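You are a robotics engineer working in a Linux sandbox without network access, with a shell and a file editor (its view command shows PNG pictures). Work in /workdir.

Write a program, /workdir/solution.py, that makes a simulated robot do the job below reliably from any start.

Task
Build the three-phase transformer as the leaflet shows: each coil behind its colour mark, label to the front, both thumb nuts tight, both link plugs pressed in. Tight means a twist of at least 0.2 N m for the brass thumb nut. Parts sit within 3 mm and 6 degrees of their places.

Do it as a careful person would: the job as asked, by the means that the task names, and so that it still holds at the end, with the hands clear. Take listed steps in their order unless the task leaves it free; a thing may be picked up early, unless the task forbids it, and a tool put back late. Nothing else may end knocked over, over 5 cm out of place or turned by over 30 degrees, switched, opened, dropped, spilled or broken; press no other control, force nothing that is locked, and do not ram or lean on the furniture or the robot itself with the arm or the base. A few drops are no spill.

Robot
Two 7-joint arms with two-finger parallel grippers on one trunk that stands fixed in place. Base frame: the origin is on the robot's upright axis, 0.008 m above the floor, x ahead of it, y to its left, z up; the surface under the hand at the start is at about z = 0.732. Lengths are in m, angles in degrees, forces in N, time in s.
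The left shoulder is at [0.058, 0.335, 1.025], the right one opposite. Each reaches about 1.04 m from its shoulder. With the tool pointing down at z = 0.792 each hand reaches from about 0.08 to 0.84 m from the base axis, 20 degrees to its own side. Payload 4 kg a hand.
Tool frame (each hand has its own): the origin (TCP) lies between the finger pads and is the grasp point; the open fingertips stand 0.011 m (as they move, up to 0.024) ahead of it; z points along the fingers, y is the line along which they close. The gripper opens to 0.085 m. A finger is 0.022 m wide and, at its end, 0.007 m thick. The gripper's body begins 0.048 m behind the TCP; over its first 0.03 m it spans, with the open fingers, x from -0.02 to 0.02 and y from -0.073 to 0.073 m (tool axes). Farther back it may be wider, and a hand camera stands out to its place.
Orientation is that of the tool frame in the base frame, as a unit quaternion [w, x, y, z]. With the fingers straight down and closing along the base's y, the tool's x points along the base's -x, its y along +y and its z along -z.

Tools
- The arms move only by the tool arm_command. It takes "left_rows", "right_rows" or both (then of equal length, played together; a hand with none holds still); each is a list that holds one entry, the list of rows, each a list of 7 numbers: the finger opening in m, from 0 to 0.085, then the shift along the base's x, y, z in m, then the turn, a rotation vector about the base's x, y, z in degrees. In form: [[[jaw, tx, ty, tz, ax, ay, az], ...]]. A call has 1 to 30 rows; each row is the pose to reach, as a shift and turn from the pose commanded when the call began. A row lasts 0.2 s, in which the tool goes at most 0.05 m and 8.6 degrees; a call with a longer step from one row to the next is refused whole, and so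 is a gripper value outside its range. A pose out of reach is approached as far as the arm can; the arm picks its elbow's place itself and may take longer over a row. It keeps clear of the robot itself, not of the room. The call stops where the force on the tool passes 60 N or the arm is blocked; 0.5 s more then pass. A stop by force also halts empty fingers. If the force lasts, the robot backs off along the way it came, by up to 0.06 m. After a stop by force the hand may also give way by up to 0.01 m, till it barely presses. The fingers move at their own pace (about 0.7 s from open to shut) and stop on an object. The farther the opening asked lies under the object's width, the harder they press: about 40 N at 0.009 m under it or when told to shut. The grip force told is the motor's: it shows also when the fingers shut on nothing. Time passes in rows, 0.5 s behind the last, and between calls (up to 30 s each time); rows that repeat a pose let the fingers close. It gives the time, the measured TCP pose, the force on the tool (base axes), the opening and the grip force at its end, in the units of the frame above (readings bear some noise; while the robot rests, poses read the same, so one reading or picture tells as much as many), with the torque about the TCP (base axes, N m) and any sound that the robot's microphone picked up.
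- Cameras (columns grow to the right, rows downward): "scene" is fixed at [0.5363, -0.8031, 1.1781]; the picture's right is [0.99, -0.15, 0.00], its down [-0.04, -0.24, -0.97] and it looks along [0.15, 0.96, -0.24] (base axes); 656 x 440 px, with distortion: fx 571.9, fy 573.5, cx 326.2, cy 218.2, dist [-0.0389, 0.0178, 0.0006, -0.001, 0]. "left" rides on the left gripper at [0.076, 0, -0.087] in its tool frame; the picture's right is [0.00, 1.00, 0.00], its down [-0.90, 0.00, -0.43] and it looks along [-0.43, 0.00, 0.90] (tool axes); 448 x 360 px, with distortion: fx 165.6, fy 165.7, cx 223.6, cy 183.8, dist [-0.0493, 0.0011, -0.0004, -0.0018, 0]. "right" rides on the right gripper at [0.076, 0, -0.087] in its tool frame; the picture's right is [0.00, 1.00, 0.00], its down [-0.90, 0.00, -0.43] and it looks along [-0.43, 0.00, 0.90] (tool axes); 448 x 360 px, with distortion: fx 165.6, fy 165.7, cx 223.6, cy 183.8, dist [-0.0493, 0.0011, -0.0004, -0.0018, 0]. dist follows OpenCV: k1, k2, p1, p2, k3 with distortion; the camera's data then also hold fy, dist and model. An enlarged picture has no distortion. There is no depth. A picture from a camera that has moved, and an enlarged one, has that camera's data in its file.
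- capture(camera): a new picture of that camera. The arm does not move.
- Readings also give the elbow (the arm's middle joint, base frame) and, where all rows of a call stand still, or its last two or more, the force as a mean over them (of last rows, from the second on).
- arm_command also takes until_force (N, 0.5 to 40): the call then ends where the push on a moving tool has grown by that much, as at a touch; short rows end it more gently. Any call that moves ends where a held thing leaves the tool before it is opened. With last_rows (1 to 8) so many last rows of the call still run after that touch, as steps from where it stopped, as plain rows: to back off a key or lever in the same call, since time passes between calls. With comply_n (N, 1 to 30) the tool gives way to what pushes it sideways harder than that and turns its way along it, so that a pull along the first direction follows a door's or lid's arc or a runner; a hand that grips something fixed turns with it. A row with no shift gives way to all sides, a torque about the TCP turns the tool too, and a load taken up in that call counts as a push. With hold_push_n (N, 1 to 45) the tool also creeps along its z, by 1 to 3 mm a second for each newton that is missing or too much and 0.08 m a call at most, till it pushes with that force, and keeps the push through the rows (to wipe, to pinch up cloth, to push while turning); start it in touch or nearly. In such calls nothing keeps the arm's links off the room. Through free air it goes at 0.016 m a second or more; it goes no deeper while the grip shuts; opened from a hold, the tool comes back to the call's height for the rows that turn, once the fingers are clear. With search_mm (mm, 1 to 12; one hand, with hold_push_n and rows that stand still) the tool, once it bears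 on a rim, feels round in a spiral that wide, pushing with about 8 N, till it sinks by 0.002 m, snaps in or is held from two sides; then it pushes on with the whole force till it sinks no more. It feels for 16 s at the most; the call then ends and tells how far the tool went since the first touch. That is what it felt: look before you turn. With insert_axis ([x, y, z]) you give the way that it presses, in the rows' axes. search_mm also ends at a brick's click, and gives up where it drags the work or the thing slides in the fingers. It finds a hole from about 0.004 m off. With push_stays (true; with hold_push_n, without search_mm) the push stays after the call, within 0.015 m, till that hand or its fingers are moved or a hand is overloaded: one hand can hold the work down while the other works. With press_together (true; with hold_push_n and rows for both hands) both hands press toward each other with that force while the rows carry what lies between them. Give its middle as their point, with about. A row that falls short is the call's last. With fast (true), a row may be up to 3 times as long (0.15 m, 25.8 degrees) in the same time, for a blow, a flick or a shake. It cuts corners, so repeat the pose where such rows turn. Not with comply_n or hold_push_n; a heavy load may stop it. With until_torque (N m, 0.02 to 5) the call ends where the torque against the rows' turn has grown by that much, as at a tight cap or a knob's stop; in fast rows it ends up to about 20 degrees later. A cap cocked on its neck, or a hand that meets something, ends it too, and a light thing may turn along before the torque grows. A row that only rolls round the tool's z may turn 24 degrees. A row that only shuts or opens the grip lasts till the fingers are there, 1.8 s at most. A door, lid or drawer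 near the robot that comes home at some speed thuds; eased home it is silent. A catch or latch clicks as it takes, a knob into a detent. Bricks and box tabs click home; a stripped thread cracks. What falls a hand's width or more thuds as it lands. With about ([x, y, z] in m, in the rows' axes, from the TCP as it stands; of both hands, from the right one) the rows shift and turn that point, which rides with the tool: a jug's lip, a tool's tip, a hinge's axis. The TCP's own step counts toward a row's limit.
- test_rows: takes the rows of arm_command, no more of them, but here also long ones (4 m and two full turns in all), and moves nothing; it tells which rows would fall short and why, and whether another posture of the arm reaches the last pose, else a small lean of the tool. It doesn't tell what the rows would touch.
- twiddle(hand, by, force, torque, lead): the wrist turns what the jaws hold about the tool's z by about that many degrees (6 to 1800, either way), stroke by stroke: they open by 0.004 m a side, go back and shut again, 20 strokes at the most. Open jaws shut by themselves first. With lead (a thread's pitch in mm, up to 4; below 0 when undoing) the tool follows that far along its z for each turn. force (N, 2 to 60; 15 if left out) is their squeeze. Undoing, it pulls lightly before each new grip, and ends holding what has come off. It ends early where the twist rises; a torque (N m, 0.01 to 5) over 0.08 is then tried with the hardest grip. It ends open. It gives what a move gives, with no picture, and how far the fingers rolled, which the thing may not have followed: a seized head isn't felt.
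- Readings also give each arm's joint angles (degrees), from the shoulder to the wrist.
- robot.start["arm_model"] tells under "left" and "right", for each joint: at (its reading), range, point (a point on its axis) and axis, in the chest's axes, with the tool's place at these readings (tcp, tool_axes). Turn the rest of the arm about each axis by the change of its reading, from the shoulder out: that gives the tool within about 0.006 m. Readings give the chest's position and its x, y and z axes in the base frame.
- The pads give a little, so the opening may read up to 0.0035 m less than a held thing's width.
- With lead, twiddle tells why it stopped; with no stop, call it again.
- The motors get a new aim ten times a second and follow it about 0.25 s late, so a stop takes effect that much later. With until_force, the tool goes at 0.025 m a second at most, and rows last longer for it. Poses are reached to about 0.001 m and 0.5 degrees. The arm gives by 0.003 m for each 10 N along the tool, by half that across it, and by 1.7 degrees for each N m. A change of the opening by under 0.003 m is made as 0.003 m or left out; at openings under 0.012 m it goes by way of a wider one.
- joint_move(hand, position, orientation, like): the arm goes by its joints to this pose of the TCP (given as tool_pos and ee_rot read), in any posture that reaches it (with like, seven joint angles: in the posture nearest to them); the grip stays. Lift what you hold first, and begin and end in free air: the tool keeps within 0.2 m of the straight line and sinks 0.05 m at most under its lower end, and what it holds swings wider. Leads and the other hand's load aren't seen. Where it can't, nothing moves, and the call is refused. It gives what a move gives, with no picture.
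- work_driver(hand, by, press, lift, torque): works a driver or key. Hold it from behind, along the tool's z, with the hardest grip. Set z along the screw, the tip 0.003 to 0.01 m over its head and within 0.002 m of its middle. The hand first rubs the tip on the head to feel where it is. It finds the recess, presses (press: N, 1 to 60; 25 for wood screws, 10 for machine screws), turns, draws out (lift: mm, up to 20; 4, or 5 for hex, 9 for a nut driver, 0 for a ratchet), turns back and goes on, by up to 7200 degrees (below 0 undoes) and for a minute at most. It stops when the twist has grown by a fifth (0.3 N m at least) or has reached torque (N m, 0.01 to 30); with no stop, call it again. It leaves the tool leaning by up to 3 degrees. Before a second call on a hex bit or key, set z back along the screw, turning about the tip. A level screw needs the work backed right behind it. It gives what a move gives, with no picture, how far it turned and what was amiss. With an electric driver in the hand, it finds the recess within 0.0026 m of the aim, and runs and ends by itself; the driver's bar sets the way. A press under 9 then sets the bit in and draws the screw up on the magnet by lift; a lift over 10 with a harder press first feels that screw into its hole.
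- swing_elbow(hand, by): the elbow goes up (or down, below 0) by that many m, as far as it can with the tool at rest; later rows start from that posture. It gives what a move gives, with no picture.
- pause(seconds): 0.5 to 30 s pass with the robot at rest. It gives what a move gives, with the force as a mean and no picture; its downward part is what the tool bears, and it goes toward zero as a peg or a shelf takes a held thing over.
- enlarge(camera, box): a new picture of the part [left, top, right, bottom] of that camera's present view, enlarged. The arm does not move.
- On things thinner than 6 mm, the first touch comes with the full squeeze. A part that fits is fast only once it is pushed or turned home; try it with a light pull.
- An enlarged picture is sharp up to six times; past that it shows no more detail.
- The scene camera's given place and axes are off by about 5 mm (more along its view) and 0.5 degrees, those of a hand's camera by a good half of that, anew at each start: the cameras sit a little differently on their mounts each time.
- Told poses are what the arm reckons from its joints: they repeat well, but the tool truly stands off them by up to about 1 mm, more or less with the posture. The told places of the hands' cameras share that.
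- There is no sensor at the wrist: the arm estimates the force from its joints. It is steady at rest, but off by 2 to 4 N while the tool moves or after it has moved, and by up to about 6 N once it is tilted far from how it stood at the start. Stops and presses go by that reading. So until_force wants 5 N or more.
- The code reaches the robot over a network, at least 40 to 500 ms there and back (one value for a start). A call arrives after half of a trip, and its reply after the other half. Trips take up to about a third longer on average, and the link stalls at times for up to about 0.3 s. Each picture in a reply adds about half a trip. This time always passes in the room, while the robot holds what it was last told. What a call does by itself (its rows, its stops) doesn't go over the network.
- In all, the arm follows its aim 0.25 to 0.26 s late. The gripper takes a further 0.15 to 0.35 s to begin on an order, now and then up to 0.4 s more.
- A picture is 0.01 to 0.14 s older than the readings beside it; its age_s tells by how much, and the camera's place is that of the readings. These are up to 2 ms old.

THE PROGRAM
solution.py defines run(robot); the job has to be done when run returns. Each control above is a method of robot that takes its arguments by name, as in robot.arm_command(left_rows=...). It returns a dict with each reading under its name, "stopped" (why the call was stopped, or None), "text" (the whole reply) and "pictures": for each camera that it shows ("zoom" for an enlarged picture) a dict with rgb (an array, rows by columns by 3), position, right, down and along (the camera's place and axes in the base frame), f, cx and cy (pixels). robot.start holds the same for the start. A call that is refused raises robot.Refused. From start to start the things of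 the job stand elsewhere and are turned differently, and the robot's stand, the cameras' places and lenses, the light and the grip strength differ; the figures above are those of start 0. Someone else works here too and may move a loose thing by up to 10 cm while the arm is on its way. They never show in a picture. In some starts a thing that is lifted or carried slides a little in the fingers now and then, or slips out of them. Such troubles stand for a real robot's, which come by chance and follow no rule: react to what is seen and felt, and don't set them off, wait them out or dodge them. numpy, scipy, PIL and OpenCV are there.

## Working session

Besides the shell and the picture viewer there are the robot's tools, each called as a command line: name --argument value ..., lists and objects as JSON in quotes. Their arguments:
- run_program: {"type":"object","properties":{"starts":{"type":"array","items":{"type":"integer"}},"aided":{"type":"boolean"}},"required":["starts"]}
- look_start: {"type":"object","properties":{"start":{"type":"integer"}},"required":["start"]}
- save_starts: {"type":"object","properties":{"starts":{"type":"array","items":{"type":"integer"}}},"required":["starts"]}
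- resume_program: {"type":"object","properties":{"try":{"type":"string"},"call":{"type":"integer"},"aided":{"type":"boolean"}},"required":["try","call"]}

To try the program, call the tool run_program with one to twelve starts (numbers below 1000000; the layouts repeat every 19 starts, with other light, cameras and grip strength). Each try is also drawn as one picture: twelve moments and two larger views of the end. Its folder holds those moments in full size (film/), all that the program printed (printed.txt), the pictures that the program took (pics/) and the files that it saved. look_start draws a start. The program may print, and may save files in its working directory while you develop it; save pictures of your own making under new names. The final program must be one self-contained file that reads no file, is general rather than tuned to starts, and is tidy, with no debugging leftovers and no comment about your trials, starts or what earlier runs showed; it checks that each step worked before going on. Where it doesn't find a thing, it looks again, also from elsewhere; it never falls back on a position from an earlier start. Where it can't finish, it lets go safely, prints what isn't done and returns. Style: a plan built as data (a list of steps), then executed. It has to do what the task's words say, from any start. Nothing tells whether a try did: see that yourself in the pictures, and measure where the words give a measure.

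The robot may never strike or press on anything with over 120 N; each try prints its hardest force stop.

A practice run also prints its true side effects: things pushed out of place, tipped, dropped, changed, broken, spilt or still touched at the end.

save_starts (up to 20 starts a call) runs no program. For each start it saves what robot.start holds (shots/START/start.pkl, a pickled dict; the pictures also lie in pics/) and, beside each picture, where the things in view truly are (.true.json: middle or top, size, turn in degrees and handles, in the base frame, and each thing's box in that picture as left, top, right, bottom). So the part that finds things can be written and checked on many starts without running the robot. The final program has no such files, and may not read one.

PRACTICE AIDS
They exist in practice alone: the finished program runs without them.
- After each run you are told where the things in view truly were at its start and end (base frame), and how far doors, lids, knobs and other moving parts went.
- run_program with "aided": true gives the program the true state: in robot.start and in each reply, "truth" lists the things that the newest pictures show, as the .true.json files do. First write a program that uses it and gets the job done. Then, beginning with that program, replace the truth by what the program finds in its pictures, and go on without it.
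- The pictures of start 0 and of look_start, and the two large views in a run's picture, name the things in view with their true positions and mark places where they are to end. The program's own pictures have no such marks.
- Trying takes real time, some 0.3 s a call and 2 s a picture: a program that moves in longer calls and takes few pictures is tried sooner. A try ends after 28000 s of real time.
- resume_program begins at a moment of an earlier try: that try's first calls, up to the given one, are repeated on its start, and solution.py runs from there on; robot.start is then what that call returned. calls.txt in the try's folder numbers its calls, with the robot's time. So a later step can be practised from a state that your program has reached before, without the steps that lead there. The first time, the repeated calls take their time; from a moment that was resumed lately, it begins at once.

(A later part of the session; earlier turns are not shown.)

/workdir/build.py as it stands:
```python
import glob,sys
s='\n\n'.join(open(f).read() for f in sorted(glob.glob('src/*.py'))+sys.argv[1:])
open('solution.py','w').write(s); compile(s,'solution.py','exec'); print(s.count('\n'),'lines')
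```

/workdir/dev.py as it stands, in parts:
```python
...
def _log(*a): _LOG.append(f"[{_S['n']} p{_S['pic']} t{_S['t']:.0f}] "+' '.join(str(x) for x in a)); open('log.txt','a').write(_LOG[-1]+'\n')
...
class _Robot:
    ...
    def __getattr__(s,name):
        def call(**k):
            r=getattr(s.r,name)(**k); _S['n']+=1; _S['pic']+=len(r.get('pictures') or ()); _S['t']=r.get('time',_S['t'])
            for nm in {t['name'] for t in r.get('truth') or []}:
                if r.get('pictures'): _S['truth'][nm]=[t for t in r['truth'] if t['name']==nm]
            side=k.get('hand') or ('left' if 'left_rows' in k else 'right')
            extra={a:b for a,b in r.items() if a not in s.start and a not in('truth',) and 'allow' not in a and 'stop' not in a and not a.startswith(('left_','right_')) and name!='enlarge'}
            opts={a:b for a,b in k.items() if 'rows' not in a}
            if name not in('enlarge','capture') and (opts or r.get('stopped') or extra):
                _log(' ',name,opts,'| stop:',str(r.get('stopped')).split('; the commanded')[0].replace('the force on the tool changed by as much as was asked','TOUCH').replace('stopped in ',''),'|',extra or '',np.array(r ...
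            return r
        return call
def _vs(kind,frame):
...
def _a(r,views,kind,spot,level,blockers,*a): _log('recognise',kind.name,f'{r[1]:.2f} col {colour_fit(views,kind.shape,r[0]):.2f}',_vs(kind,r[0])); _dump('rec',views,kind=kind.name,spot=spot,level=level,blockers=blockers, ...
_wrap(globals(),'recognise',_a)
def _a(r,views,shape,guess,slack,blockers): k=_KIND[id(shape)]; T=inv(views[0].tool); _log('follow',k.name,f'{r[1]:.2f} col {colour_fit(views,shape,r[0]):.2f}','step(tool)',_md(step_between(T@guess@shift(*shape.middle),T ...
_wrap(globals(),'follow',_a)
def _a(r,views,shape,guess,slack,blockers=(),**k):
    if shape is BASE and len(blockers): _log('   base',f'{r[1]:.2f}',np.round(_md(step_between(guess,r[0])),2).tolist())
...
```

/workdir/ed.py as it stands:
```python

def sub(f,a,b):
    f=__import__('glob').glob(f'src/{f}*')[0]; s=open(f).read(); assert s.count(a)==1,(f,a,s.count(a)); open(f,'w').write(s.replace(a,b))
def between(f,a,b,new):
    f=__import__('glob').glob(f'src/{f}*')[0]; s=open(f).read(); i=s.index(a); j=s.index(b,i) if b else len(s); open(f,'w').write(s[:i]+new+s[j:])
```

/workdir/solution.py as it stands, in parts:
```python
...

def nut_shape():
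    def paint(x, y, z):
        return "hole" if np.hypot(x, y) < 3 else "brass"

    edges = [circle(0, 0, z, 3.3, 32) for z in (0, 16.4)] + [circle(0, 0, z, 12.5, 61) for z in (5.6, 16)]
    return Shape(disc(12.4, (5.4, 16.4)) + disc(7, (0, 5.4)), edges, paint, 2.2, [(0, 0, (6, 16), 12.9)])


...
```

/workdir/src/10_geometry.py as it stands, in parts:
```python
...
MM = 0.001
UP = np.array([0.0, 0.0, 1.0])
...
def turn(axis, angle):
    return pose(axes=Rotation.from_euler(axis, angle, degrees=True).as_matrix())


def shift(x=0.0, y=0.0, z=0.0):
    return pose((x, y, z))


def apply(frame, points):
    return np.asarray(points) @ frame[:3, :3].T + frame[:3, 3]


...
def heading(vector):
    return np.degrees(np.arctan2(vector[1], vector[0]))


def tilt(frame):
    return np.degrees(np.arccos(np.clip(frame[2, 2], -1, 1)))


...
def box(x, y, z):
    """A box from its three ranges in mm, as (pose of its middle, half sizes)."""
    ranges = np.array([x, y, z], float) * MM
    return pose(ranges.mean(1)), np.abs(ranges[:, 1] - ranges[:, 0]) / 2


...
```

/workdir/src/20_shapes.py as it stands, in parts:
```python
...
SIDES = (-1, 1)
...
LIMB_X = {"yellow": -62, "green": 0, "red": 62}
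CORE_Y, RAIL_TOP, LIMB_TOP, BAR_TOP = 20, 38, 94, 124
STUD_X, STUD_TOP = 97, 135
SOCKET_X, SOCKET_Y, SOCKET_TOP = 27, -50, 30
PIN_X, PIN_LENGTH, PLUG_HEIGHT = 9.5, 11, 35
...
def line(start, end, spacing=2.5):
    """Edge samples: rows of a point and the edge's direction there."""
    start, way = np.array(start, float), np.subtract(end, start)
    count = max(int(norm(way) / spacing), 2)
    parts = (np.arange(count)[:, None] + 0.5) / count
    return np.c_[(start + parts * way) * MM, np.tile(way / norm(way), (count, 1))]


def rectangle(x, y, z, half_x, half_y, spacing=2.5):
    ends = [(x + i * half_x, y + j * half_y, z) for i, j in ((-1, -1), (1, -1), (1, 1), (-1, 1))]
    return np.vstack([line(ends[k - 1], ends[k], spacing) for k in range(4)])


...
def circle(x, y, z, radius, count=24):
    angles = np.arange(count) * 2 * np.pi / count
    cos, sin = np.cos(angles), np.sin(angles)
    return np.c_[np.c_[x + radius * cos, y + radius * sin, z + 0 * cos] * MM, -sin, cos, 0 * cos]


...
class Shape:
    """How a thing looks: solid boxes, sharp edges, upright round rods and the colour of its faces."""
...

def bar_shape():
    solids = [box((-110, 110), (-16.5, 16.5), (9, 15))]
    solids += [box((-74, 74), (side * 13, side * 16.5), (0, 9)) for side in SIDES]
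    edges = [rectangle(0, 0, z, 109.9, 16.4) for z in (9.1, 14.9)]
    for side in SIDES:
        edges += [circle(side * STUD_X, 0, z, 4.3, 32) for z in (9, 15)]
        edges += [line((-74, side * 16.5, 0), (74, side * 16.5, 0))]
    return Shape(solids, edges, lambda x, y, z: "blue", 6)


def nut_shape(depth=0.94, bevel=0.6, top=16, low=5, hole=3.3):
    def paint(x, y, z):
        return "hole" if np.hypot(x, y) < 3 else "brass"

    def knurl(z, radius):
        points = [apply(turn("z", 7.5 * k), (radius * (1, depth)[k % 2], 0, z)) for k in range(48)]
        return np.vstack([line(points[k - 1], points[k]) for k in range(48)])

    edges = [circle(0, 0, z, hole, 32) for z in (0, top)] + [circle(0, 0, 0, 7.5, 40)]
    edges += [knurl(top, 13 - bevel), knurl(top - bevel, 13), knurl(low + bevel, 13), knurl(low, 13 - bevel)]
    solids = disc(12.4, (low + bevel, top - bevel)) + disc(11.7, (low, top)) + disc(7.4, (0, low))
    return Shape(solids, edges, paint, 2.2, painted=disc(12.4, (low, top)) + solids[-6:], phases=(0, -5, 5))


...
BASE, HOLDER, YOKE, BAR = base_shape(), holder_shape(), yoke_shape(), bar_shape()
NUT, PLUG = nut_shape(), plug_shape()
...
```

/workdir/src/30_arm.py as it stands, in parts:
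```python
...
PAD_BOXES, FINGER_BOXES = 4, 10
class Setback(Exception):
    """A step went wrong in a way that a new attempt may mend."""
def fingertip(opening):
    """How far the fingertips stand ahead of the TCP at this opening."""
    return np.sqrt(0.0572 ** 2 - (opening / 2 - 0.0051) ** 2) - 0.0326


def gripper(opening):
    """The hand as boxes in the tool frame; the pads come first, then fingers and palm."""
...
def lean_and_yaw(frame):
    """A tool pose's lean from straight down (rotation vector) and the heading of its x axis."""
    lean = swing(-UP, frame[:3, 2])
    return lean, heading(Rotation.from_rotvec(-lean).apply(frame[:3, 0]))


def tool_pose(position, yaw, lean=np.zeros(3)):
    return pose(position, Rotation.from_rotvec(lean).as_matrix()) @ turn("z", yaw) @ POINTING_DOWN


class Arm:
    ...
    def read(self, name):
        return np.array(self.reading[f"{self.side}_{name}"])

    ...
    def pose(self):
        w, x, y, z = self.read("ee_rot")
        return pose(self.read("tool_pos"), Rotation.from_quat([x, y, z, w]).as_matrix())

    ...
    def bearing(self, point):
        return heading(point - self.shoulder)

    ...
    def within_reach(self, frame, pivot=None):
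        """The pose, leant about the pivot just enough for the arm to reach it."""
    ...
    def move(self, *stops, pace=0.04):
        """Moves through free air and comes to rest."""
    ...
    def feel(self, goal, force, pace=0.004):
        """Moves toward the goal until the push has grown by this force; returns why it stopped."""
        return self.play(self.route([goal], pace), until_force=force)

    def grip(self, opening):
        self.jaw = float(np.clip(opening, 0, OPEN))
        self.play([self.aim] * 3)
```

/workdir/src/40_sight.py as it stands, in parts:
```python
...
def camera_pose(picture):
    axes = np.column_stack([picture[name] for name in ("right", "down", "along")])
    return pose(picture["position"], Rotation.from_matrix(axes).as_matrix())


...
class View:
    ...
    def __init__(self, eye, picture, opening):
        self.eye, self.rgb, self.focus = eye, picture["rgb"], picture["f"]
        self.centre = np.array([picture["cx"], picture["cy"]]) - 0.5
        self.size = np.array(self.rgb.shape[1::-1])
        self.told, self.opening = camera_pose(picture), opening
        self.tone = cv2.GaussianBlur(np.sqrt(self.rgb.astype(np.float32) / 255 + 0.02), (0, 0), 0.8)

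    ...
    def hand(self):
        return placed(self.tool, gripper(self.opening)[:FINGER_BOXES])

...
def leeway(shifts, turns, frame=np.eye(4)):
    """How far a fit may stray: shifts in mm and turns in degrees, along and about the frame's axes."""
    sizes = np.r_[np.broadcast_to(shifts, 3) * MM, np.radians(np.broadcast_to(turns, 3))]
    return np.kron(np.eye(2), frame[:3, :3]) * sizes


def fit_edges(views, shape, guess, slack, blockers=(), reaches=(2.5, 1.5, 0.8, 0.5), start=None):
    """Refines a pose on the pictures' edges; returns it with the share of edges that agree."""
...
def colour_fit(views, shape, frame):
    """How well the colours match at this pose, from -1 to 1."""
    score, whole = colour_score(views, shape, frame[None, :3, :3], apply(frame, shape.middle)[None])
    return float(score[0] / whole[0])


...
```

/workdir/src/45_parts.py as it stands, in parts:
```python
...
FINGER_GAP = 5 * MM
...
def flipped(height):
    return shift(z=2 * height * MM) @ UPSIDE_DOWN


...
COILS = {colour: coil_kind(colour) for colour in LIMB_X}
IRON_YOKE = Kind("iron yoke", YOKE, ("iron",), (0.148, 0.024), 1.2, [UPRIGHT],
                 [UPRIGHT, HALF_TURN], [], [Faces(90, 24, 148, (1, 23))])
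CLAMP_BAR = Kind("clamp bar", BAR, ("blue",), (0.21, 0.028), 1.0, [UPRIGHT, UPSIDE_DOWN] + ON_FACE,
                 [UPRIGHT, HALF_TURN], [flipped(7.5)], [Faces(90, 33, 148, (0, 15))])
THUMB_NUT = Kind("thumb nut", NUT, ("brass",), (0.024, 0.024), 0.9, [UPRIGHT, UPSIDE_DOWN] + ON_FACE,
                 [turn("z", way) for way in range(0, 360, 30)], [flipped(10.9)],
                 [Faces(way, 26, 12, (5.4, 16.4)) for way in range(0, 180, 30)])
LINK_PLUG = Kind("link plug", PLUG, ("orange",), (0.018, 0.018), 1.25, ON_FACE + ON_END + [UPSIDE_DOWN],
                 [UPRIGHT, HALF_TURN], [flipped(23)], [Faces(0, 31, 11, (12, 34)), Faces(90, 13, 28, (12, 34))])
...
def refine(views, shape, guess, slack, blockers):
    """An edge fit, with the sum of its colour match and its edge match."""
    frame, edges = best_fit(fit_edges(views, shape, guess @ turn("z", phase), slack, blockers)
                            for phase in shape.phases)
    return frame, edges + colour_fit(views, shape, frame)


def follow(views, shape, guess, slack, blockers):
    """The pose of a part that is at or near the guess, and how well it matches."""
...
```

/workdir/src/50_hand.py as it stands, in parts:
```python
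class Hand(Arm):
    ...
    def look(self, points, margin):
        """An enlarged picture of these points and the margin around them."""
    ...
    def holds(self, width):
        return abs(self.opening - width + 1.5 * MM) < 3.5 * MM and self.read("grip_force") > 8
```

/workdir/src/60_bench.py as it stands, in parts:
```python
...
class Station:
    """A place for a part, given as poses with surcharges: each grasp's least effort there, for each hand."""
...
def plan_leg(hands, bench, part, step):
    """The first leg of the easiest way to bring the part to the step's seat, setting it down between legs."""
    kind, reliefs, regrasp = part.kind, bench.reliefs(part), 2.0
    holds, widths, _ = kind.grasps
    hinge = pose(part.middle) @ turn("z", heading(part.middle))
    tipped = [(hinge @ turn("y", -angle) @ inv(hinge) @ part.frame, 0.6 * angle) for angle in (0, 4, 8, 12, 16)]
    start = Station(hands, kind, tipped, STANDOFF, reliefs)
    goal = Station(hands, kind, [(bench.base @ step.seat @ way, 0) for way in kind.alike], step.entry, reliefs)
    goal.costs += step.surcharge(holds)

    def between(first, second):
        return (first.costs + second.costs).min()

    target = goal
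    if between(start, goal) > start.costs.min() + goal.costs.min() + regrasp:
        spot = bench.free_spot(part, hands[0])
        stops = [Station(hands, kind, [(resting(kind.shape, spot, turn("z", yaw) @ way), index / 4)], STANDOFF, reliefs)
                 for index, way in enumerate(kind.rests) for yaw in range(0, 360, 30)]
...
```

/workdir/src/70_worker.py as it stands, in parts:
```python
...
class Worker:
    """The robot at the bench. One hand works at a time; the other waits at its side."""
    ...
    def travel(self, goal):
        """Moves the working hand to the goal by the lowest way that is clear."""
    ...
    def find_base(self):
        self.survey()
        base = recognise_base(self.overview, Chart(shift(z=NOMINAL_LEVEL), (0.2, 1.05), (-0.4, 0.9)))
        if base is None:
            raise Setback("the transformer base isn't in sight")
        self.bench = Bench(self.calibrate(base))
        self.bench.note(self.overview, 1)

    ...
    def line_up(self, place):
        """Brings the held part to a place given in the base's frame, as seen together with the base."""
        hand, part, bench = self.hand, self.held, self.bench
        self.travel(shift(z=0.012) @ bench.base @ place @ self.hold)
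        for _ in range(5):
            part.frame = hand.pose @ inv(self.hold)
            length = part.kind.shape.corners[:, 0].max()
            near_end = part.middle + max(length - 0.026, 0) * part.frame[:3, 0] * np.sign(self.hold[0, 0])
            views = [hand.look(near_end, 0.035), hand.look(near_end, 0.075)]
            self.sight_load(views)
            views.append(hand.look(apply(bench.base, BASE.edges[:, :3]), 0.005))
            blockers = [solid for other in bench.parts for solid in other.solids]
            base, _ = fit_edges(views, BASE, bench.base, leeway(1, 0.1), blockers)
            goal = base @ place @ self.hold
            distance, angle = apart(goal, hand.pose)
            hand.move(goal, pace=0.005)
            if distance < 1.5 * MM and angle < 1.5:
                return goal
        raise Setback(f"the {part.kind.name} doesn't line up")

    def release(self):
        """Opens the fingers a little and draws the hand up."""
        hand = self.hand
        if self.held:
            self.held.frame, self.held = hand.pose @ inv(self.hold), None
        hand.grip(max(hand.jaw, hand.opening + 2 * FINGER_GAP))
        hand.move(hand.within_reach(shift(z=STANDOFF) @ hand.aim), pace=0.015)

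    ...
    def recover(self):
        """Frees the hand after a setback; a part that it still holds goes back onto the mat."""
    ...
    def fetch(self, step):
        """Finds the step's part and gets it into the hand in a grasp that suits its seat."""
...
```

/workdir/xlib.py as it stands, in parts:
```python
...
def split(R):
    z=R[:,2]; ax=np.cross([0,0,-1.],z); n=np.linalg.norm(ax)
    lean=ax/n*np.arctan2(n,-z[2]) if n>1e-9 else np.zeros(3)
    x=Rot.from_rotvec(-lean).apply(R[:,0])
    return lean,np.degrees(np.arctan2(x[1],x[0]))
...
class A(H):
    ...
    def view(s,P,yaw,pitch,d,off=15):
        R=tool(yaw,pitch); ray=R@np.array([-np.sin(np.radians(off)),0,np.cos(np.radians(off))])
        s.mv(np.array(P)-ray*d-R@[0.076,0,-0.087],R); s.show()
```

View /workdir/tmp/a.png

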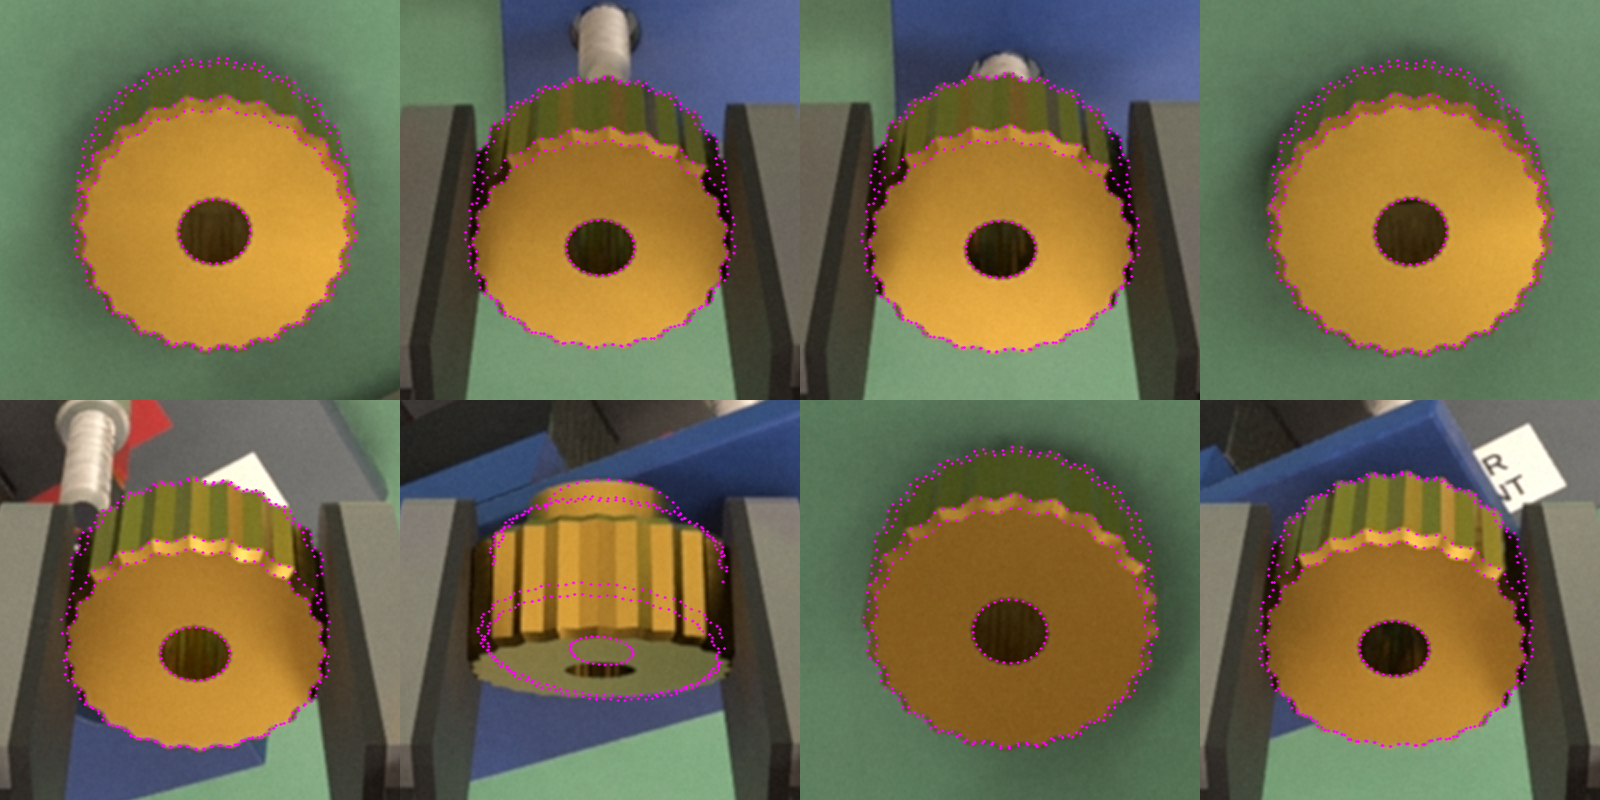

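```bash
cd /workdir && python3 - <<'E'
from ed import *
sub('20','def nut_shape(depth=0.94, bevel=0.6, top=16, low=5, hole=3.3):','def nut_shape():')
sub('20','(1, depth)','(1, 0.95)')
sub('20','    edges = [circle(0, 0, z, hole, 32)','    low, top, bevel = 5, 16, 0.8\n    edges = [circle(0, 0, z, 3.25, 32)')
sub('20','20, 38, 94, 124','20, 38, 94, 122')
between('20','def bar_shape','def nut_shape','''def bar_shape():
    solids = [box((-110, 110), (-16.5, 16.5), (LIP, BAR_HEIGHT))]
    solids += [box((-74, 74), (side * 13, side * 16.5), (0, LIP)) for side in SIDES]
    edges = [rectangle(0, 0, z, 109.9, 16.4) for z in (LIP + 0.1, BAR_HEIGHT - 0.1)]
    for side in SIDES:
        edges += [circle(side * STUD_X, 0, z, 4.3, 32) for z in (LIP, BAR_HEIGHT)]
        edges += [line((-74, side * 16.5, 0), (74, side * 16.5, 0))]
    return Shape(solids, edges, lambda x, y, z: "blue", 6)


''')
sub('20','STUD_X, STUD_TOP = 97, 135\n','STUD_X, STUD_TOP, PITCH = 97, 135, 1.25\nBAR_HEIGHT, LIP = 15, 11\n')
sub('45','[flipped(10.9)]','[flipped(10.5)]'); sub('45','(5.4, 16.4)','(5, 16)')
sub('45','''    return frame, edges + colour_fit(views, shape, frame)


def follow''','''    if len(shape.phases) > 1:
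        frame = frame @ turn("z", heading(guess[:3, 0] @ frame[:3, :3]))
    return frame, edges + colour_fit(views, shape, frame)


def follow''')
sub('30','''    def grip(self, opening):''','''    def twiddle(self, turns, **options):
        """Screws down what lies between the fingers; returns why it stopped, or None."""
        self.reading = self.robot.twiddle(hand=self.side, by=max(360 * turns, 10), lead=PITCH, **options)
        self.aim, self.jaw = self.pose, self.opening
        return self.reading["stopped"]

    def grip(self, opening):''')
sub('70','''        self.travel(shift(z=0.012) @ bench.base @ place @ self.hold)
''','''        self.travel(hand.within_reach(shift(z=0.018) @ bench.base @ place @ self.hold))
        of_base = []
''')
sub('70','''            views.append(hand.look(apply(bench.base, BASE.edges[:, :3]), 0.005))
            blockers = [solid for other in bench.parts for solid in other.solids]
            base, _ = fit_edges(views, BASE, bench.base, leeway(1, 0.1), blockers)
''','''            for view in views + [hand.look(apply(bench.base, BASE.edges[:, :3]), 0.005)]:
                view.load = part.solids
                of_base.append(view)
            blockers = [solid for other in bench.parts if other is not part for solid in other.solids]
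            base, _ = fit_edges(of_base, BASE, bench.base, leeway(1, 0.1), blockers)
''')
sub('40','self.told, self.opening = camera_pose(picture), opening','self.told, self.opening, self.load = camera_pose(picture), opening, []')
sub('40','gripper(self.opening)[:FINGER_BOXES])','gripper(self.opening)[:FINGER_BOXES]) + self.load')
sub('60','''    goal = Station(hands, kind, [(bench.base @ step.seat @ way, 0) for way in kind.alike], step.entry, reliefs)
    goal.costs += step.surcharge(holds)
''','''    seats = [(bench.base @ step.seat @ way, step.surcharge(way @ holds)) for way in kind.alike]
    goal = Station(hands, kind, seats, step.entry, reliefs)
''')
E
cat > src/80_plan.py <<'E'
# ---------------------------------------------------------------------------
# The steps of the leaflet
# ---------------------------------------------------------------------------

NUT_TORQUE = 0.35


def lower(worker, seated, force):
    """Feels down toward the tool's seated pose; returns how far above it the tool stopped."""
    hand = worker.hand
    hand.feel(shift(z=-0.003 - force * 0.5 * MM) @ seated, force)
    return hand.pose[2, 3] - seated[2, 3]


def lay_on(worker, seated):
    gap = lower(worker, seated, 10)
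    if gap > 2 * MM:
        raise Setback(f"the {worker.held.kind.name} stopped {gap / MM:.0f} mm above its seat")
    worker.release()


def centre_on_nut(worker, nut):
    """Sees where a nut sits on its stud and puts the open fingers round it, on its axis."""
    hand = worker.hand
    guess = pose(nut.frame[:3, 3])
    nut.frame, match = follow([hand.look(nut.middle, 0.03)], NUT, guess, leeway((1, 1, 2), (1, 1, 3)), [])
    if match < THUMB_NUT.least_match or tilt(nut.frame) > 6:
        raise Setback("the thumb nut isn't upright on its stud")
    tips = nut.frame[:3, 3] + (4 * MM + fingertip(0.026)) * UP
    hand.move(tool_pose(tips, lean_and_yaw(hand.pose)[1]), pace=0.008)


def screw_on(worker, seated):
    """Runs a nut down to just above the bar; any farther, and it would lever up the bar's other end."""
    hand, nut = worker.hand, worker.held
    bar = (seated @ inv(worker.hold))[2, 3]
    gap = lower(worker, seated, 6)
    nut.frame, worker.held = hand.pose @ inv(worker.hold), None
    for _ in range(10):
        turns = min((gap - 0.5 * MM) / (PITCH * MM), 2)
        hand.twiddle(turns)
        nut.frame = shift(z=-turns * PITCH * MM) @ nut.frame
        centre_on_nut(worker, nut)
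        gap = nut.frame[2, 3] - bar
        if gap < 0.9 * MM:
            break
    worker.release()


def plug_in(worker, seated):
    lower(worker, seated, 40)
    worker.release()


@dataclasses.dataclass(eq=False)
class Fit:
    """A step that brings one part to its seat."""

    text: str
    kind: Kind
    place: tuple        # of the part's underside in the base's frame, in mm
    mouth: float        # height of that underside where the part first meets its guides, in mm
    put: object         # the function that brings it home from just above there
    part: Part = None

    @property
    def seat(self):
        return pose(np.array(self.place) * MM)

    @property
    def entry(self):
        return (self.mouth + 4 - self.place[2]) * MM

    def surcharge(self, holds):
        """The camera should see the base's front, and a nut has to sit on the tool's axis."""
        off_axis = (holds[:, 2, 2] > -0.999) | (norm(holds[:, :2, 3], axis=1) > MM)
        return np.where(off_axis & (self.kind is THUMB_NUT), np.inf, 2 * np.maximum(holds[:, 1, 0] + 0.5, 0))

    def do(self, worker):
        seat = worker.fetch(self)
        self.part = worker.held
        self.put(worker, shift(z=-self.entry) @ worker.line_up(shift(z=self.entry) @ seat))
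        self.part.fitted = True


@dataclasses.dataclass(eq=False)
class Tighten:
    """A step that tightens a nut which is on its stud."""

    text: str
    nut: Fit

    def do(self, worker):
        hand, nut = worker.hand, self.nut.part
        hand.jaw = 0.026 + 2 * FINGER_GAP
        worker.travel(tool_pose(nut.middle + 0.04 * UP, hand.bearing(nut.middle)))
        centre_on_nut(worker, nut)
        hand.twiddle(2, torque=NUT_TORQUE)
        centre_on_nut(worker, nut)
        worker.release()


def make_plan():
    names = {-1: "left", 1: "right"}
    coils = [Fit(f"the {colour} coil on its limb", COILS[colour], (x, CORE_Y, RAIL_TOP), LIMB_TOP, lay_on)
             for colour, x in LIMB_X.items()]
    yoke = Fit("the yoke on the limbs", IRON_YOKE, (0, CORE_Y, LIMB_TOP), LIMB_TOP, lay_on)
    bar = Fit("the clamp bar on the yoke", CLAMP_BAR, (0, CORE_Y, BAR_TOP - BAR_HEIGHT), STUD_TOP - LIP, lay_on)
    nuts = {side: Fit(f"the {names[side]} thumb nut on its stud", THUMB_NUT,
                      (side * STUD_X, CORE_Y, BAR_TOP), STUD_TOP, screw_on) for side in SIDES}
    tighten = [Tighten(f"the {names[side]} thumb nut tight", nuts[side]) for side in (1, -1, 1)]
    plugs = [Fit(f"the {names[side]} link plug pressed in", LINK_PLUG,
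                 (side * SOCKET_X, SOCKET_Y, SOCKET_TOP - PIN_LENGTH), SOCKET_TOP, plug_in) for side in SIDES]
    return [*coils, yoke, bar, *nuts.values(), *tighten, *plugs]


def carry_out(worker, step):
    step.do(worker)


def run(robot):
    worker = Worker(robot)
    worker.find_base()
    for step in make_plan():
        for attempt in range(2):
            try:
                carry_out(worker, step)
                break
            except Setback:
                if attempt == 1:
                    raise
                worker.recover()
E
python3 - <<'E'
s=open('/workdir/dev.py').read()
s=s.replace("            return r\n        return call","            if name=='twiddle' and r.get('stopped'): _log('   TEXT',[l for l in r['text'].split('\\n') if not l.startswith(('left','right','chest','time'))])\n            return r\n        return call")
s=s.replace("def _a(r,views,shape,guess,slack,blockers): k=","def _a(r,views,shape,guess,slack,blockers):\n    if any(f.name=='recognise' for f in _tb.extract_stack()): return\n    k=")
s=s.replace("and (opts or r.get('stopped') or extra)","and (opts and opts!={'until_force':8} or r.get('stopped') or extra)")
open('/workdir/dev.py','w').write(s)
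E
python3 build.py dev.py
```

```text
1577 lines
```

run_program --starts '[2]' --aided true

```text
start 2: the program ran to its end; ended at 931 s after 299 calls; force stops 0; side effects: none; picture: runs/014_start2/film.png
truly, at the start (base frame, m): yellow coil middle [0.639, 0.477, 0.762], turned 94.0 degrees; green coil middle [0.733, 0.428, 0.762], turned -131.0 degrees; red coil middle [0.549, 0.483, 0.762], turned -109.0 degrees; iron yoke middle [0.658, 0.592, 0.748], turned -33.0 degrees; clamp bar middle [0.73, 0.236, 0.743], turned -110.0 degrees; brass thumb nut middle [0.633, 0.072, 0.744], turned -95.0 degrees; link plug middle [0.535, 0.077, 0.762], turned -90.0 degrees; brass thumb nut middle [0.73, 0.045, 0.744], turned -76.0 degrees; link plug middle [0.585, 0.077, 0.762], turned -90.0 degrees; transformer base middle [0.586, 0.262, 0.803], turned -90.0 degrees
truly, at the end (base frame, m): yellow coil middle [0.608, 0.324, 0.8], turned -90.0 degrees; green coil middle [0.607, 0.262, 0.8], turned -90.0 degrees; red coil middle [0.607, 0.2, 0.8], turned -90.0 degrees; iron yoke middle [0.607, 0.261, 0.842], turned -91.0 degrees; clamp bar middle [0.606, 0.262, 0.851], turned 89.0 degrees; brass thumb nut middle [0.607, 0.359, 0.867], turned -33.0 degrees; link plug middle [0.536, 0.235, 0.772], turned 90.0 degrees; brass thumb nut middle [0.606, 0.165, 0.867], turned -167.0 degrees; link plug middle [0.537, 0.289, 0.772], turned -90.0 degrees; transformer base middle [0.586, 0.262, 0.803], turned -90.0 degrees; green terminal block middle [0.524, -0.036, 0.751], turned -84.0 degrees; orange terminal block middle [0.596, -0.036, 0.751], turned -97.0 degrees; fuse cartridge middle [0.669, -0.039, 0.761], turned -90.0 degrees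; porcelain fuse cap middle [0.742, -0.035, 0.756], turned -10.0 degrees; orange plug-in relay middle [0.524, -0.102, 0.756], turned -96.0 degrees; blue plug-in relay middle [0.596, -0.102, 0.756], turned -85.0 degrees
calls 299 time 930.6
```

```bash
cd /workdir; sed -n '/===== the left thumb/,$p' runs/014_start2/log.txt | grep '^\[' | cut -c1-360 | head -90
```

```text
[138 p57 t238] ===== the left thumb nut on its stud
[142 p59 t244] recognise thumb nut 1.60 col 0.95 at [634.7  72.5 743.6] err [ 1.7  0.5 -0.4] dyaw -52 tilt 0/0
[142 p59 t244] recognise thumb nut 0.00 col 0.00 at [561.2  63.4 744. ] err [-71.8  -8.6   0. ] dyaw -150 tilt 0/0
[142 p59 t244] leg left last tips [-0.  -0.   4.5] w 0.026000000000000002 | pick lean 0 roll -3 tipped 0 | put lean 0 roll 117 4.9s
[144 p60 t255] follow thumb nut 1.76 col 1.00 step(tool) [-0.5  0.9 -0.   0.1  0.2 -0. ] at [633.9  71.9 743.6] err [ 0.9 -0.1 -0.4] dyaw -52 tilt 0/0
[147 p60 t262] grip 14.0 -> 25.6 38.4 F [ 3.1 -0.8  2. ]
[152 p62 t271] follow thumb nut 1.61 col 0.80 step(tool) [ 0.3  0.3  0.1  0.1 -0.   0. ] at [608.  359.7 900.8] err [ 1.   0.7 -0.2] dyaw -52 tilt 0/0
[153 p63 t271]    base 0.76 [0.09, 0.92, -0.28, 0.13, 0.06, -0.07]
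[156 p65 t274] follow thumb nut 1.64 col 0.82 step(tool) [-0.   0.   0.   0.1 -0.1 -0. ] at [608.  359.9 883.1] err [1.  0.9 0.1] dyaw -52 tilt 0/0
[157 p66 t274]    base 0.75 [-0.04, 0.81, -0.35, 0.11, 0.12, -0.05]
[159 p66 t278]   arm_command {'until_force': 6} | stop: row 5 (left hand): TOUCH |  [607.3 359.  893.7] F [2.1, -1.2, 1.2] M [0.16, 0.44, 0.01] w 0.0256 39.0
[159 p66 t278] lower gap 6.9
[160 p66 t328]   twiddle {'hand': 'left', 'by': 720, 'lead': 1.25} | stop: None | {'fingers rolled': 720.0, 'strokes': 5} [607.6 359.2 891.7] F [2.1, -0.6, 0.6] M [0.0, 0.54, -0.07] w 0.0384 0.0
[161 p67 t328] follow thumb nut 1.56 col 0.74 step(tool) [ 0.4  0.3 -0.3  0.3  0.6 -0. ] at [607.5 359.1 870.8] err [ 0.5  0.1 -0.2] dyaw -50 tilt 1/0
[163 p67 t388]   twiddle {'hand': 'left', 'by': 720, 'lead': 1.25} | stop: None | {'fingers rolled': 720.0, 'strokes': 6} [608.1 358.9 889.4] F [1.5, -0.6, -0.2] M [0.04, 0.25, 0.03] w 0.0384 0.1
[164 p68 t388] follow thumb nut 1.59 col 0.77 step(tool) [-0.1 -0.3 -0.5  0.4  0.5 -0. ] at [607.8 359.3 868.9] err [ 0.8  0.3 -0.1] dyaw -46 tilt 1/0
[166 p68 t438]   twiddle {'hand': 'left', 'by': np.float64(648.5121509847344), 'lead': 1.25} | stop: None | {'fingers rolled': 648.0, 'strokes': 5} [608.  359.5 886.1] F [1.4, -1.2, 1.2] M [0.11, 0.23, -0.06] w 0.0384 0.0
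[167 p69 t438] follow thumb nut 1.67 col 0.83 step(tool) [-0.1  0.5 -0.5 -0.3  0.3  0. ] at [607.9 359.7 867.1] err [0.9 0.7 0.1] dyaw -116 tilt 0/0
[169 p69 t464]   twiddle {'hand': 'left', 'by': np.float64(149.12791625610046), 'lead': 1.25} | stop: None | {'fingers rolled': 149.0, 'strokes': 3} [608.  359.1 887. ] F [1.5, 0.5, 0.5] M [-0.18, 0.19, -0.01] w 0.0384 0.1
[170 p70 t464] follow thumb nut 1.55 col 0.72 step(tool) [ 0.1  0.1 -0.2 -0.2  0.3  0. ] at [607.7 359.8 866.8] err [0.7 0.8 0.8] dyaw 33 tilt 0/0
[172 p70 t467] grip 48.4 -> 48.4 0.0 F [1.5 0.6 0.8]
[173 p70 t469] ===== the right thumb nut on its stud
[177 p72 t476] recognise thumb nut 0.06 col -0.28 at [594.4  63.7 735.5] err [-135.6   18.7   -8.5] dyaw -12 tilt 102/0
[181 p74 t484] recognise thumb nut 1.56 col 0.90 at [731.5  45.6 743.5] err [ 1.5  0.6 -0.5] dyaw 47 tilt 0/0
[181 p74 t484] recognise thumb nut 0.67 col 0.38 at [754.    7.8 740.1] err [ 24.  -37.2  -3.9] dyaw 72 tilt 107/0
[181 p74 t484] leg left last tips [ 0.  -0.   4.5] w 0.026000000000000002 | pick lean 4 roll -6 tipped 4 | put lean 0 roll -103 10.5s
[183 p75 t504] follow thumb nut 1.74 col 0.99 step(tool) [-0.5  0.9 -0.2  0.   0.2 -0. ] at [730.6  45.1 743.7] err [ 0.6  0.1 -0.3] dyaw 47 tilt 0/0
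[186 p75 t511] grip 14.0 -> 25.2 39.1 F [ 1.5 -0.8  1.3]
[190 p77 t517] follow thumb nut 1.76 col 0.90 step(tool) [ 0.   0.2 -0.3 -1.2 -2.7  0. ] at [607.  165.7 901.4] err [1.  0.7 0.4] dyaw 47 tilt 3/4
[191 p78 t517]    base 0.76 [-0.25, 0.15, 0.91, 0.01, -0.02, -0.05]
[194 p80 t520] follow thumb nut 1.74 col 0.91 step(tool) [ 0.1  0.1 -0.2 -0.5  0.3 -0. ] at [606.4 165.3 884.1] err [0.4 0.3 0.1] dyaw 47 tilt 0/1
[195 p81 t520]    base 0.77 [-0.45, 0.19, 0.81, -0.0, 0.06, -0.07]
[197 p81 t524]   arm_command {'until_force': 6} | stop: row 4 (left hand): TOUCH |  [606.6 166.2 893.1] F [2.7, -0.7, 2.8] M [0.04, 0.48, -0.1] w 0.0252 39.1
[197 p81 t524] lower gap 6.4
[198 p81 t585]   twiddle {'hand': 'left', 'by': 720, 'lead': 1.25} | stop: None | {'fingers rolled': 720.0, 'strokes': 5} [606.9 166.2 889. ] F [0.8, -1.2, 0.1] M [0.2, 0.18, 0.05] w 0.0379 0.0
[199 p82 t585] follow thumb nut 1.77 col 0.99 step(tool) [ 0.1  0.1 -0.5 -0.   0.6 -0. ] at [606.3 165.2 871. ] err [0.3 0.2 0. ] dyaw 166 tilt 1/0
[201 p82 t646]   twiddle {'hand': 'left', 'by': 720, 'lead': 1.25} | stop: None | {'fingers rolled': 720.0, 'strokes': 5} [606.6 164.7 887.4] F [2.3, -1.5, 0.2] M [0.32, 0.36, 0.11] w 0.0379 0.1
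[202 p83 t646] follow thumb nut 1.78 col 0.99 step(tool) [-0.  -0.2 -0.7  0.2  0.5  0. ] at [606.5 165.  869.2] err [0.5 0.  0.2] dyaw 166 tilt 1/0
[204 p83 t711]   twiddle {'hand': 'left', 'by': np.float64(583.2590581841988), 'lead': 1.25} | stop: None | {'fingers rolled': 545.0, 'strokes': 6} [606.9 165.  888.5] F [1.9, -0.7, -0.1] M [-0.07, 0.4, 0.05] w 0.0389 0.1
[205 p84 t711] follow thumb nut 1.73 col 0.96 step(tool) [-0.2  0.1 -0.4  0.2  0.4  0. ] at [606.5 165.1 867.5] err [0.5 0.1 0.5] dyaw 30 tilt 0/0
[207 p84 t713] grip 48.9 -> 48.8 0.1 F [ 2.7 -0.5  0.6]
[208 p84 t715] ===== the right thumb nut tight
[210 p85 t720] follow thumb nut 1.68 col 0.89 step(tool) [ 0.   0.1  0.5 -0.   0.7 -0. ] at [606.5 165.  867. ] err [ 0.5 -0.   0. ] dyaw 30 tilt 1/0
[212 p85 t750]   twiddle {'hand': 'left', 'by': 720, 'lead': 1.25, 'torque': 0.35} | stop: the twist at the wrist rose to the torque asked for | {'fingers rolled': 190.0, 'strokes': 4} [606.9 164.9 885.1] F [2.5, -2.0, 0.3] M [0.2, 0.45, 0.04] w 0.0379 0.1
[212 p85 t750]    TEXT ['fingers rolled: 190.0', 'strokes: 4', 'stopped: the twist at the wrist rose to the torque asked for']
[213 p86 t750] follow thumb nut 1.80 col 0.97 step(tool) [ 0.   0.1  0.1  0.2  0.8 -0. ] at [606.6 164.8 867. ] err [ 0.6 -0.2 -0. ] dyaw 167 tilt 1/0
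[215 p86 t753] grip 47.9 -> 48.0 0.1 F [ 2.1 -1.8 -1. ]
[216 p86 t755] ===== the left thumb nut tight
[218 p87 t758] follow thumb nut 1.66 col 0.86 step(tool) [0.3 0.7 0.2 0.3 0.6 0. ] at [607.9 359.1 866.6] err [ 0.9  0.1 -0.4] dyaw 33 tilt 1/0
[220 p87 t786]   twiddle {'hand': 'left', 'by': 720, 'lead': 1.25, 'torque': 0.35} | stop: the twist at the wrist rose to the torque asked for | {'fingers rolled': 78.0, 'strokes': 4} [607.8 359.5 884.9] F [2.4, -1.7, 1.0] M [0.21, 0.2, -0.14] w 0.0391 0.0
[220 p87 t786]    TEXT ['fingers rolled: 78.0', 'strokes: 4', 'stopped: the twist at the wrist rose to the torque asked for']
[221 p88 t786] follow thumb nut 1.41 col 0.59 step(tool) [ 0.   0.3 -0.1  0.3  0.4 -0. ] at [607.7 359.1 866.7] err [ 0.7  0.1 -0.3] dyaw 33 tilt 1/0
[223 p88 t789] grip 49.1 -> 49.2 0.1 F [ 2.4 -1.8  0.6]
[224 p88 t790] ===== the right thumb nut tight
[226 p89 t794] follow thumb nut 1.68 col 0.88 step(tool) [-0.3  0.1  0.5 -0.2  0.7 -0. ] at [606.4 164.8 866.5] err [ 0.4 -0.2 -0.5] dyaw 167 tilt 1/0
[228 p89 t809]   twiddle {'hand': 'left', 'by': 720, 'lead': 1.25, 'torque': 0.35} | stop: the twist at the wrist rose to the torque asked for | {'fingers rolled': 1.0, 'strokes': 2} [606.5 165.1 885.2] F [1.4, -1.0, 1.3] M [0.2, 0.15, -0.24] w 0.0391 0.1
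[228 p89 t809]    TEXT ['fingers rolled: 1.0', 'strokes: 2', 'stopped: the twist at the wrist rose to the torque asked for']
[229 p90 t809] follow thumb nut 1.79 col 0.96 step(tool) [ 0.1 -0.1 -0.5  0.1  0.7 -0. ] at [606.6 164.8 867. ] err [ 0.6 -0.2 -0. ] dyaw 167 tilt 1/0
[231 p90 t812] grip 49.1 -> 49.2 0.1 F [ 1.1 -0.7  0.4]
[232 p90 t813] ===== the left link plug pressed in
[236 p92 t818] recognise link plug 0.26 col 0.11 at [889.6 219.4 750.8] err [304.6 142.4 -11.2] dyaw -129 tilt 90/0
[236 p92 t818] recognise link plug 0.32 col 0.13 at [895.9 277.7 751.5] err [310.9 200.7 -10.5] dyaw -88 tilt 90/0
[240 p94 t825] recognise link plug 0.44 col 0.22 at [888.4 368.4 744.8] err [303.4 291.4 -17.2] dyaw 33 tilt 95/0
[240 p94 t825] recognise link plug 0.38 col 0.15 at [890.5 305.5 748.6] err [305.5 228.5 -13.4] dyaw 105 tilt 88/0
[244 p96 t833] recognise link plug 1.75 col 0.83 at [586.6  77.4 762. ] err [ 1.6  0.4 -0. ] dyaw 180 tilt 0/0
[244 p96 t833] recognise link plug 1.75 col 0.83 at [586.6  77.4 762. ] err [ 1.6  0.4 -0. ] dyaw 180 tilt 0/0
[244 p96 t833] leg left last tips [ 0.  -7.7 17.5] w 0.031 | pick lean 23 roll -154 tipped 0 | put lean 23 roll -175 2.2s
[247 p97 t844] follow link plug 1.79 col 0.91 step(tool) [-0.1 -0.4 -0.9 -0.1 -0.3 -0.2] at [586.3  77.  762.8] err [1.3 0.  0.8] dyaw 180 tilt 0/0
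[250 p97 t851] grip 19.0 -> 30.7 38.8 F [ 3.  -1.3  1.3]
[254 p99 t858] follow link plug 1.58 col 0.75 step(tool) [-0.1  0.3 -0.4  0.3 -0.  -0.1] at [536.9 290.2 805.4] err [-0.1  0.2  0.4] dyaw 180 tilt 1/0
[255 p100 t858]    base 0.86 [-0.16, -0.56, 0.35, -0.03, -0.06, -0.07]
[258 p102 t860] follow link plug 1.57 col 0.75 step(tool) [ 0.1  0.  -0.1 -0.  -0.  -0.1] at [536.9 289.  787.8] err [-0.1  0.   0.8] dyaw -180 tilt 1/0
[259 p103 t860]    base 0.89 [-0.24, -0.62, 0.46, -0.04, -0.05, -0.06]
[261 p103 t864]   arm_command {'until_force': 40} | stop: row 10 (left hand): TOUCH | {'heard': 'snap'} [535.3 288.4 793.9] F [3.7, -0.8, 2.2] M [-0.37, 0.34, 0.12] w 0.0307 39.0
[261 p103 t864] lower gap -0.3
[262 p103 t866] grip 40.7 -> 40.8 0.1 F [ 2.6 -0.4  0.9]
[263 p103 t868] ===== the right link plug pressed in
[268 p105 t877] recognise link plug 0.36 col 0.15 at [894.3 278.  751.5] err [357.3 -11.  -20.5] dyaw -122 tilt 90/1
[268 p105 t877] recognise link plug 0.38 col 0.19 at [887.8 217.6 744.6] err [350.8 -71.4 -27.4] dyaw 155 tilt 99/1
[272 p107 t884] recognise link plug 0.41 col 0.22 at [885.8 370.8 730.8] err [348.8  81.8 -41.2] dyaw 23 tilt 94/1
[272 p107 t884] recognise link plug 0.36 col 0.11 at [889.4 308.3 755.9] err [352.4  19.3 -16.1] dyaw -45 tilt 92/1
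[276 p109 t892] recognise link plug 0.94 col 0.61 at [532.7  70.8 751.6] err [ -2.3  -6.2 -10.4] dyaw 158 tilt 90/0
[276 p109 t892] recognise link plug 0.99 col 0.40 at [522.9  80.4 755.9] err [-12.1   3.4  -6.1] dyaw -179 tilt 104/0
[280 p111 t899] recognise link plug 1.75 col 0.81 at [534.9  78.1 762.5] err [-0.1  1.1  0.5] dyaw 180 tilt 0/0
[280 p111 t899] recognise link plug 1.75 col 0.81 at [534.9  78.1 762.5] err [-0.1  1.1  0.5] dyaw 180 tilt 0/0
[280 p111 t899] leg left last tips [-0.  5. 21.] w 0.031 | pick lean 0 roll 28 tipped 0 | put lean 0 roll -169 1.6s
[282 p112 t905] follow link plug 1.81 col 0.91 step(tool) [-0.2  0.7  0.2  0.1 -0.  -0.1] at [534.7  77.4 762.3] err [-0.3  0.4  0.3] dyaw 180 tilt 0/0
[285 p112 t912] grip 19.0 -> 30.7 39.1 F [ 2.6 -0.3  2.5]
[290 p114 t921] follow link plug 1.56 col 0.74 step(tool) [ 0.5  0.3 -0.7 -0.  -0.1 -0.3] at [537.3 236.7 806.2] err [-0.7  0.7  1.2] dyaw -180 tilt 0/0
[291 p115 t921]    base 0.88 [-1.39, 0.25, 0.61, 0.09, 0.04, -0.04]
```

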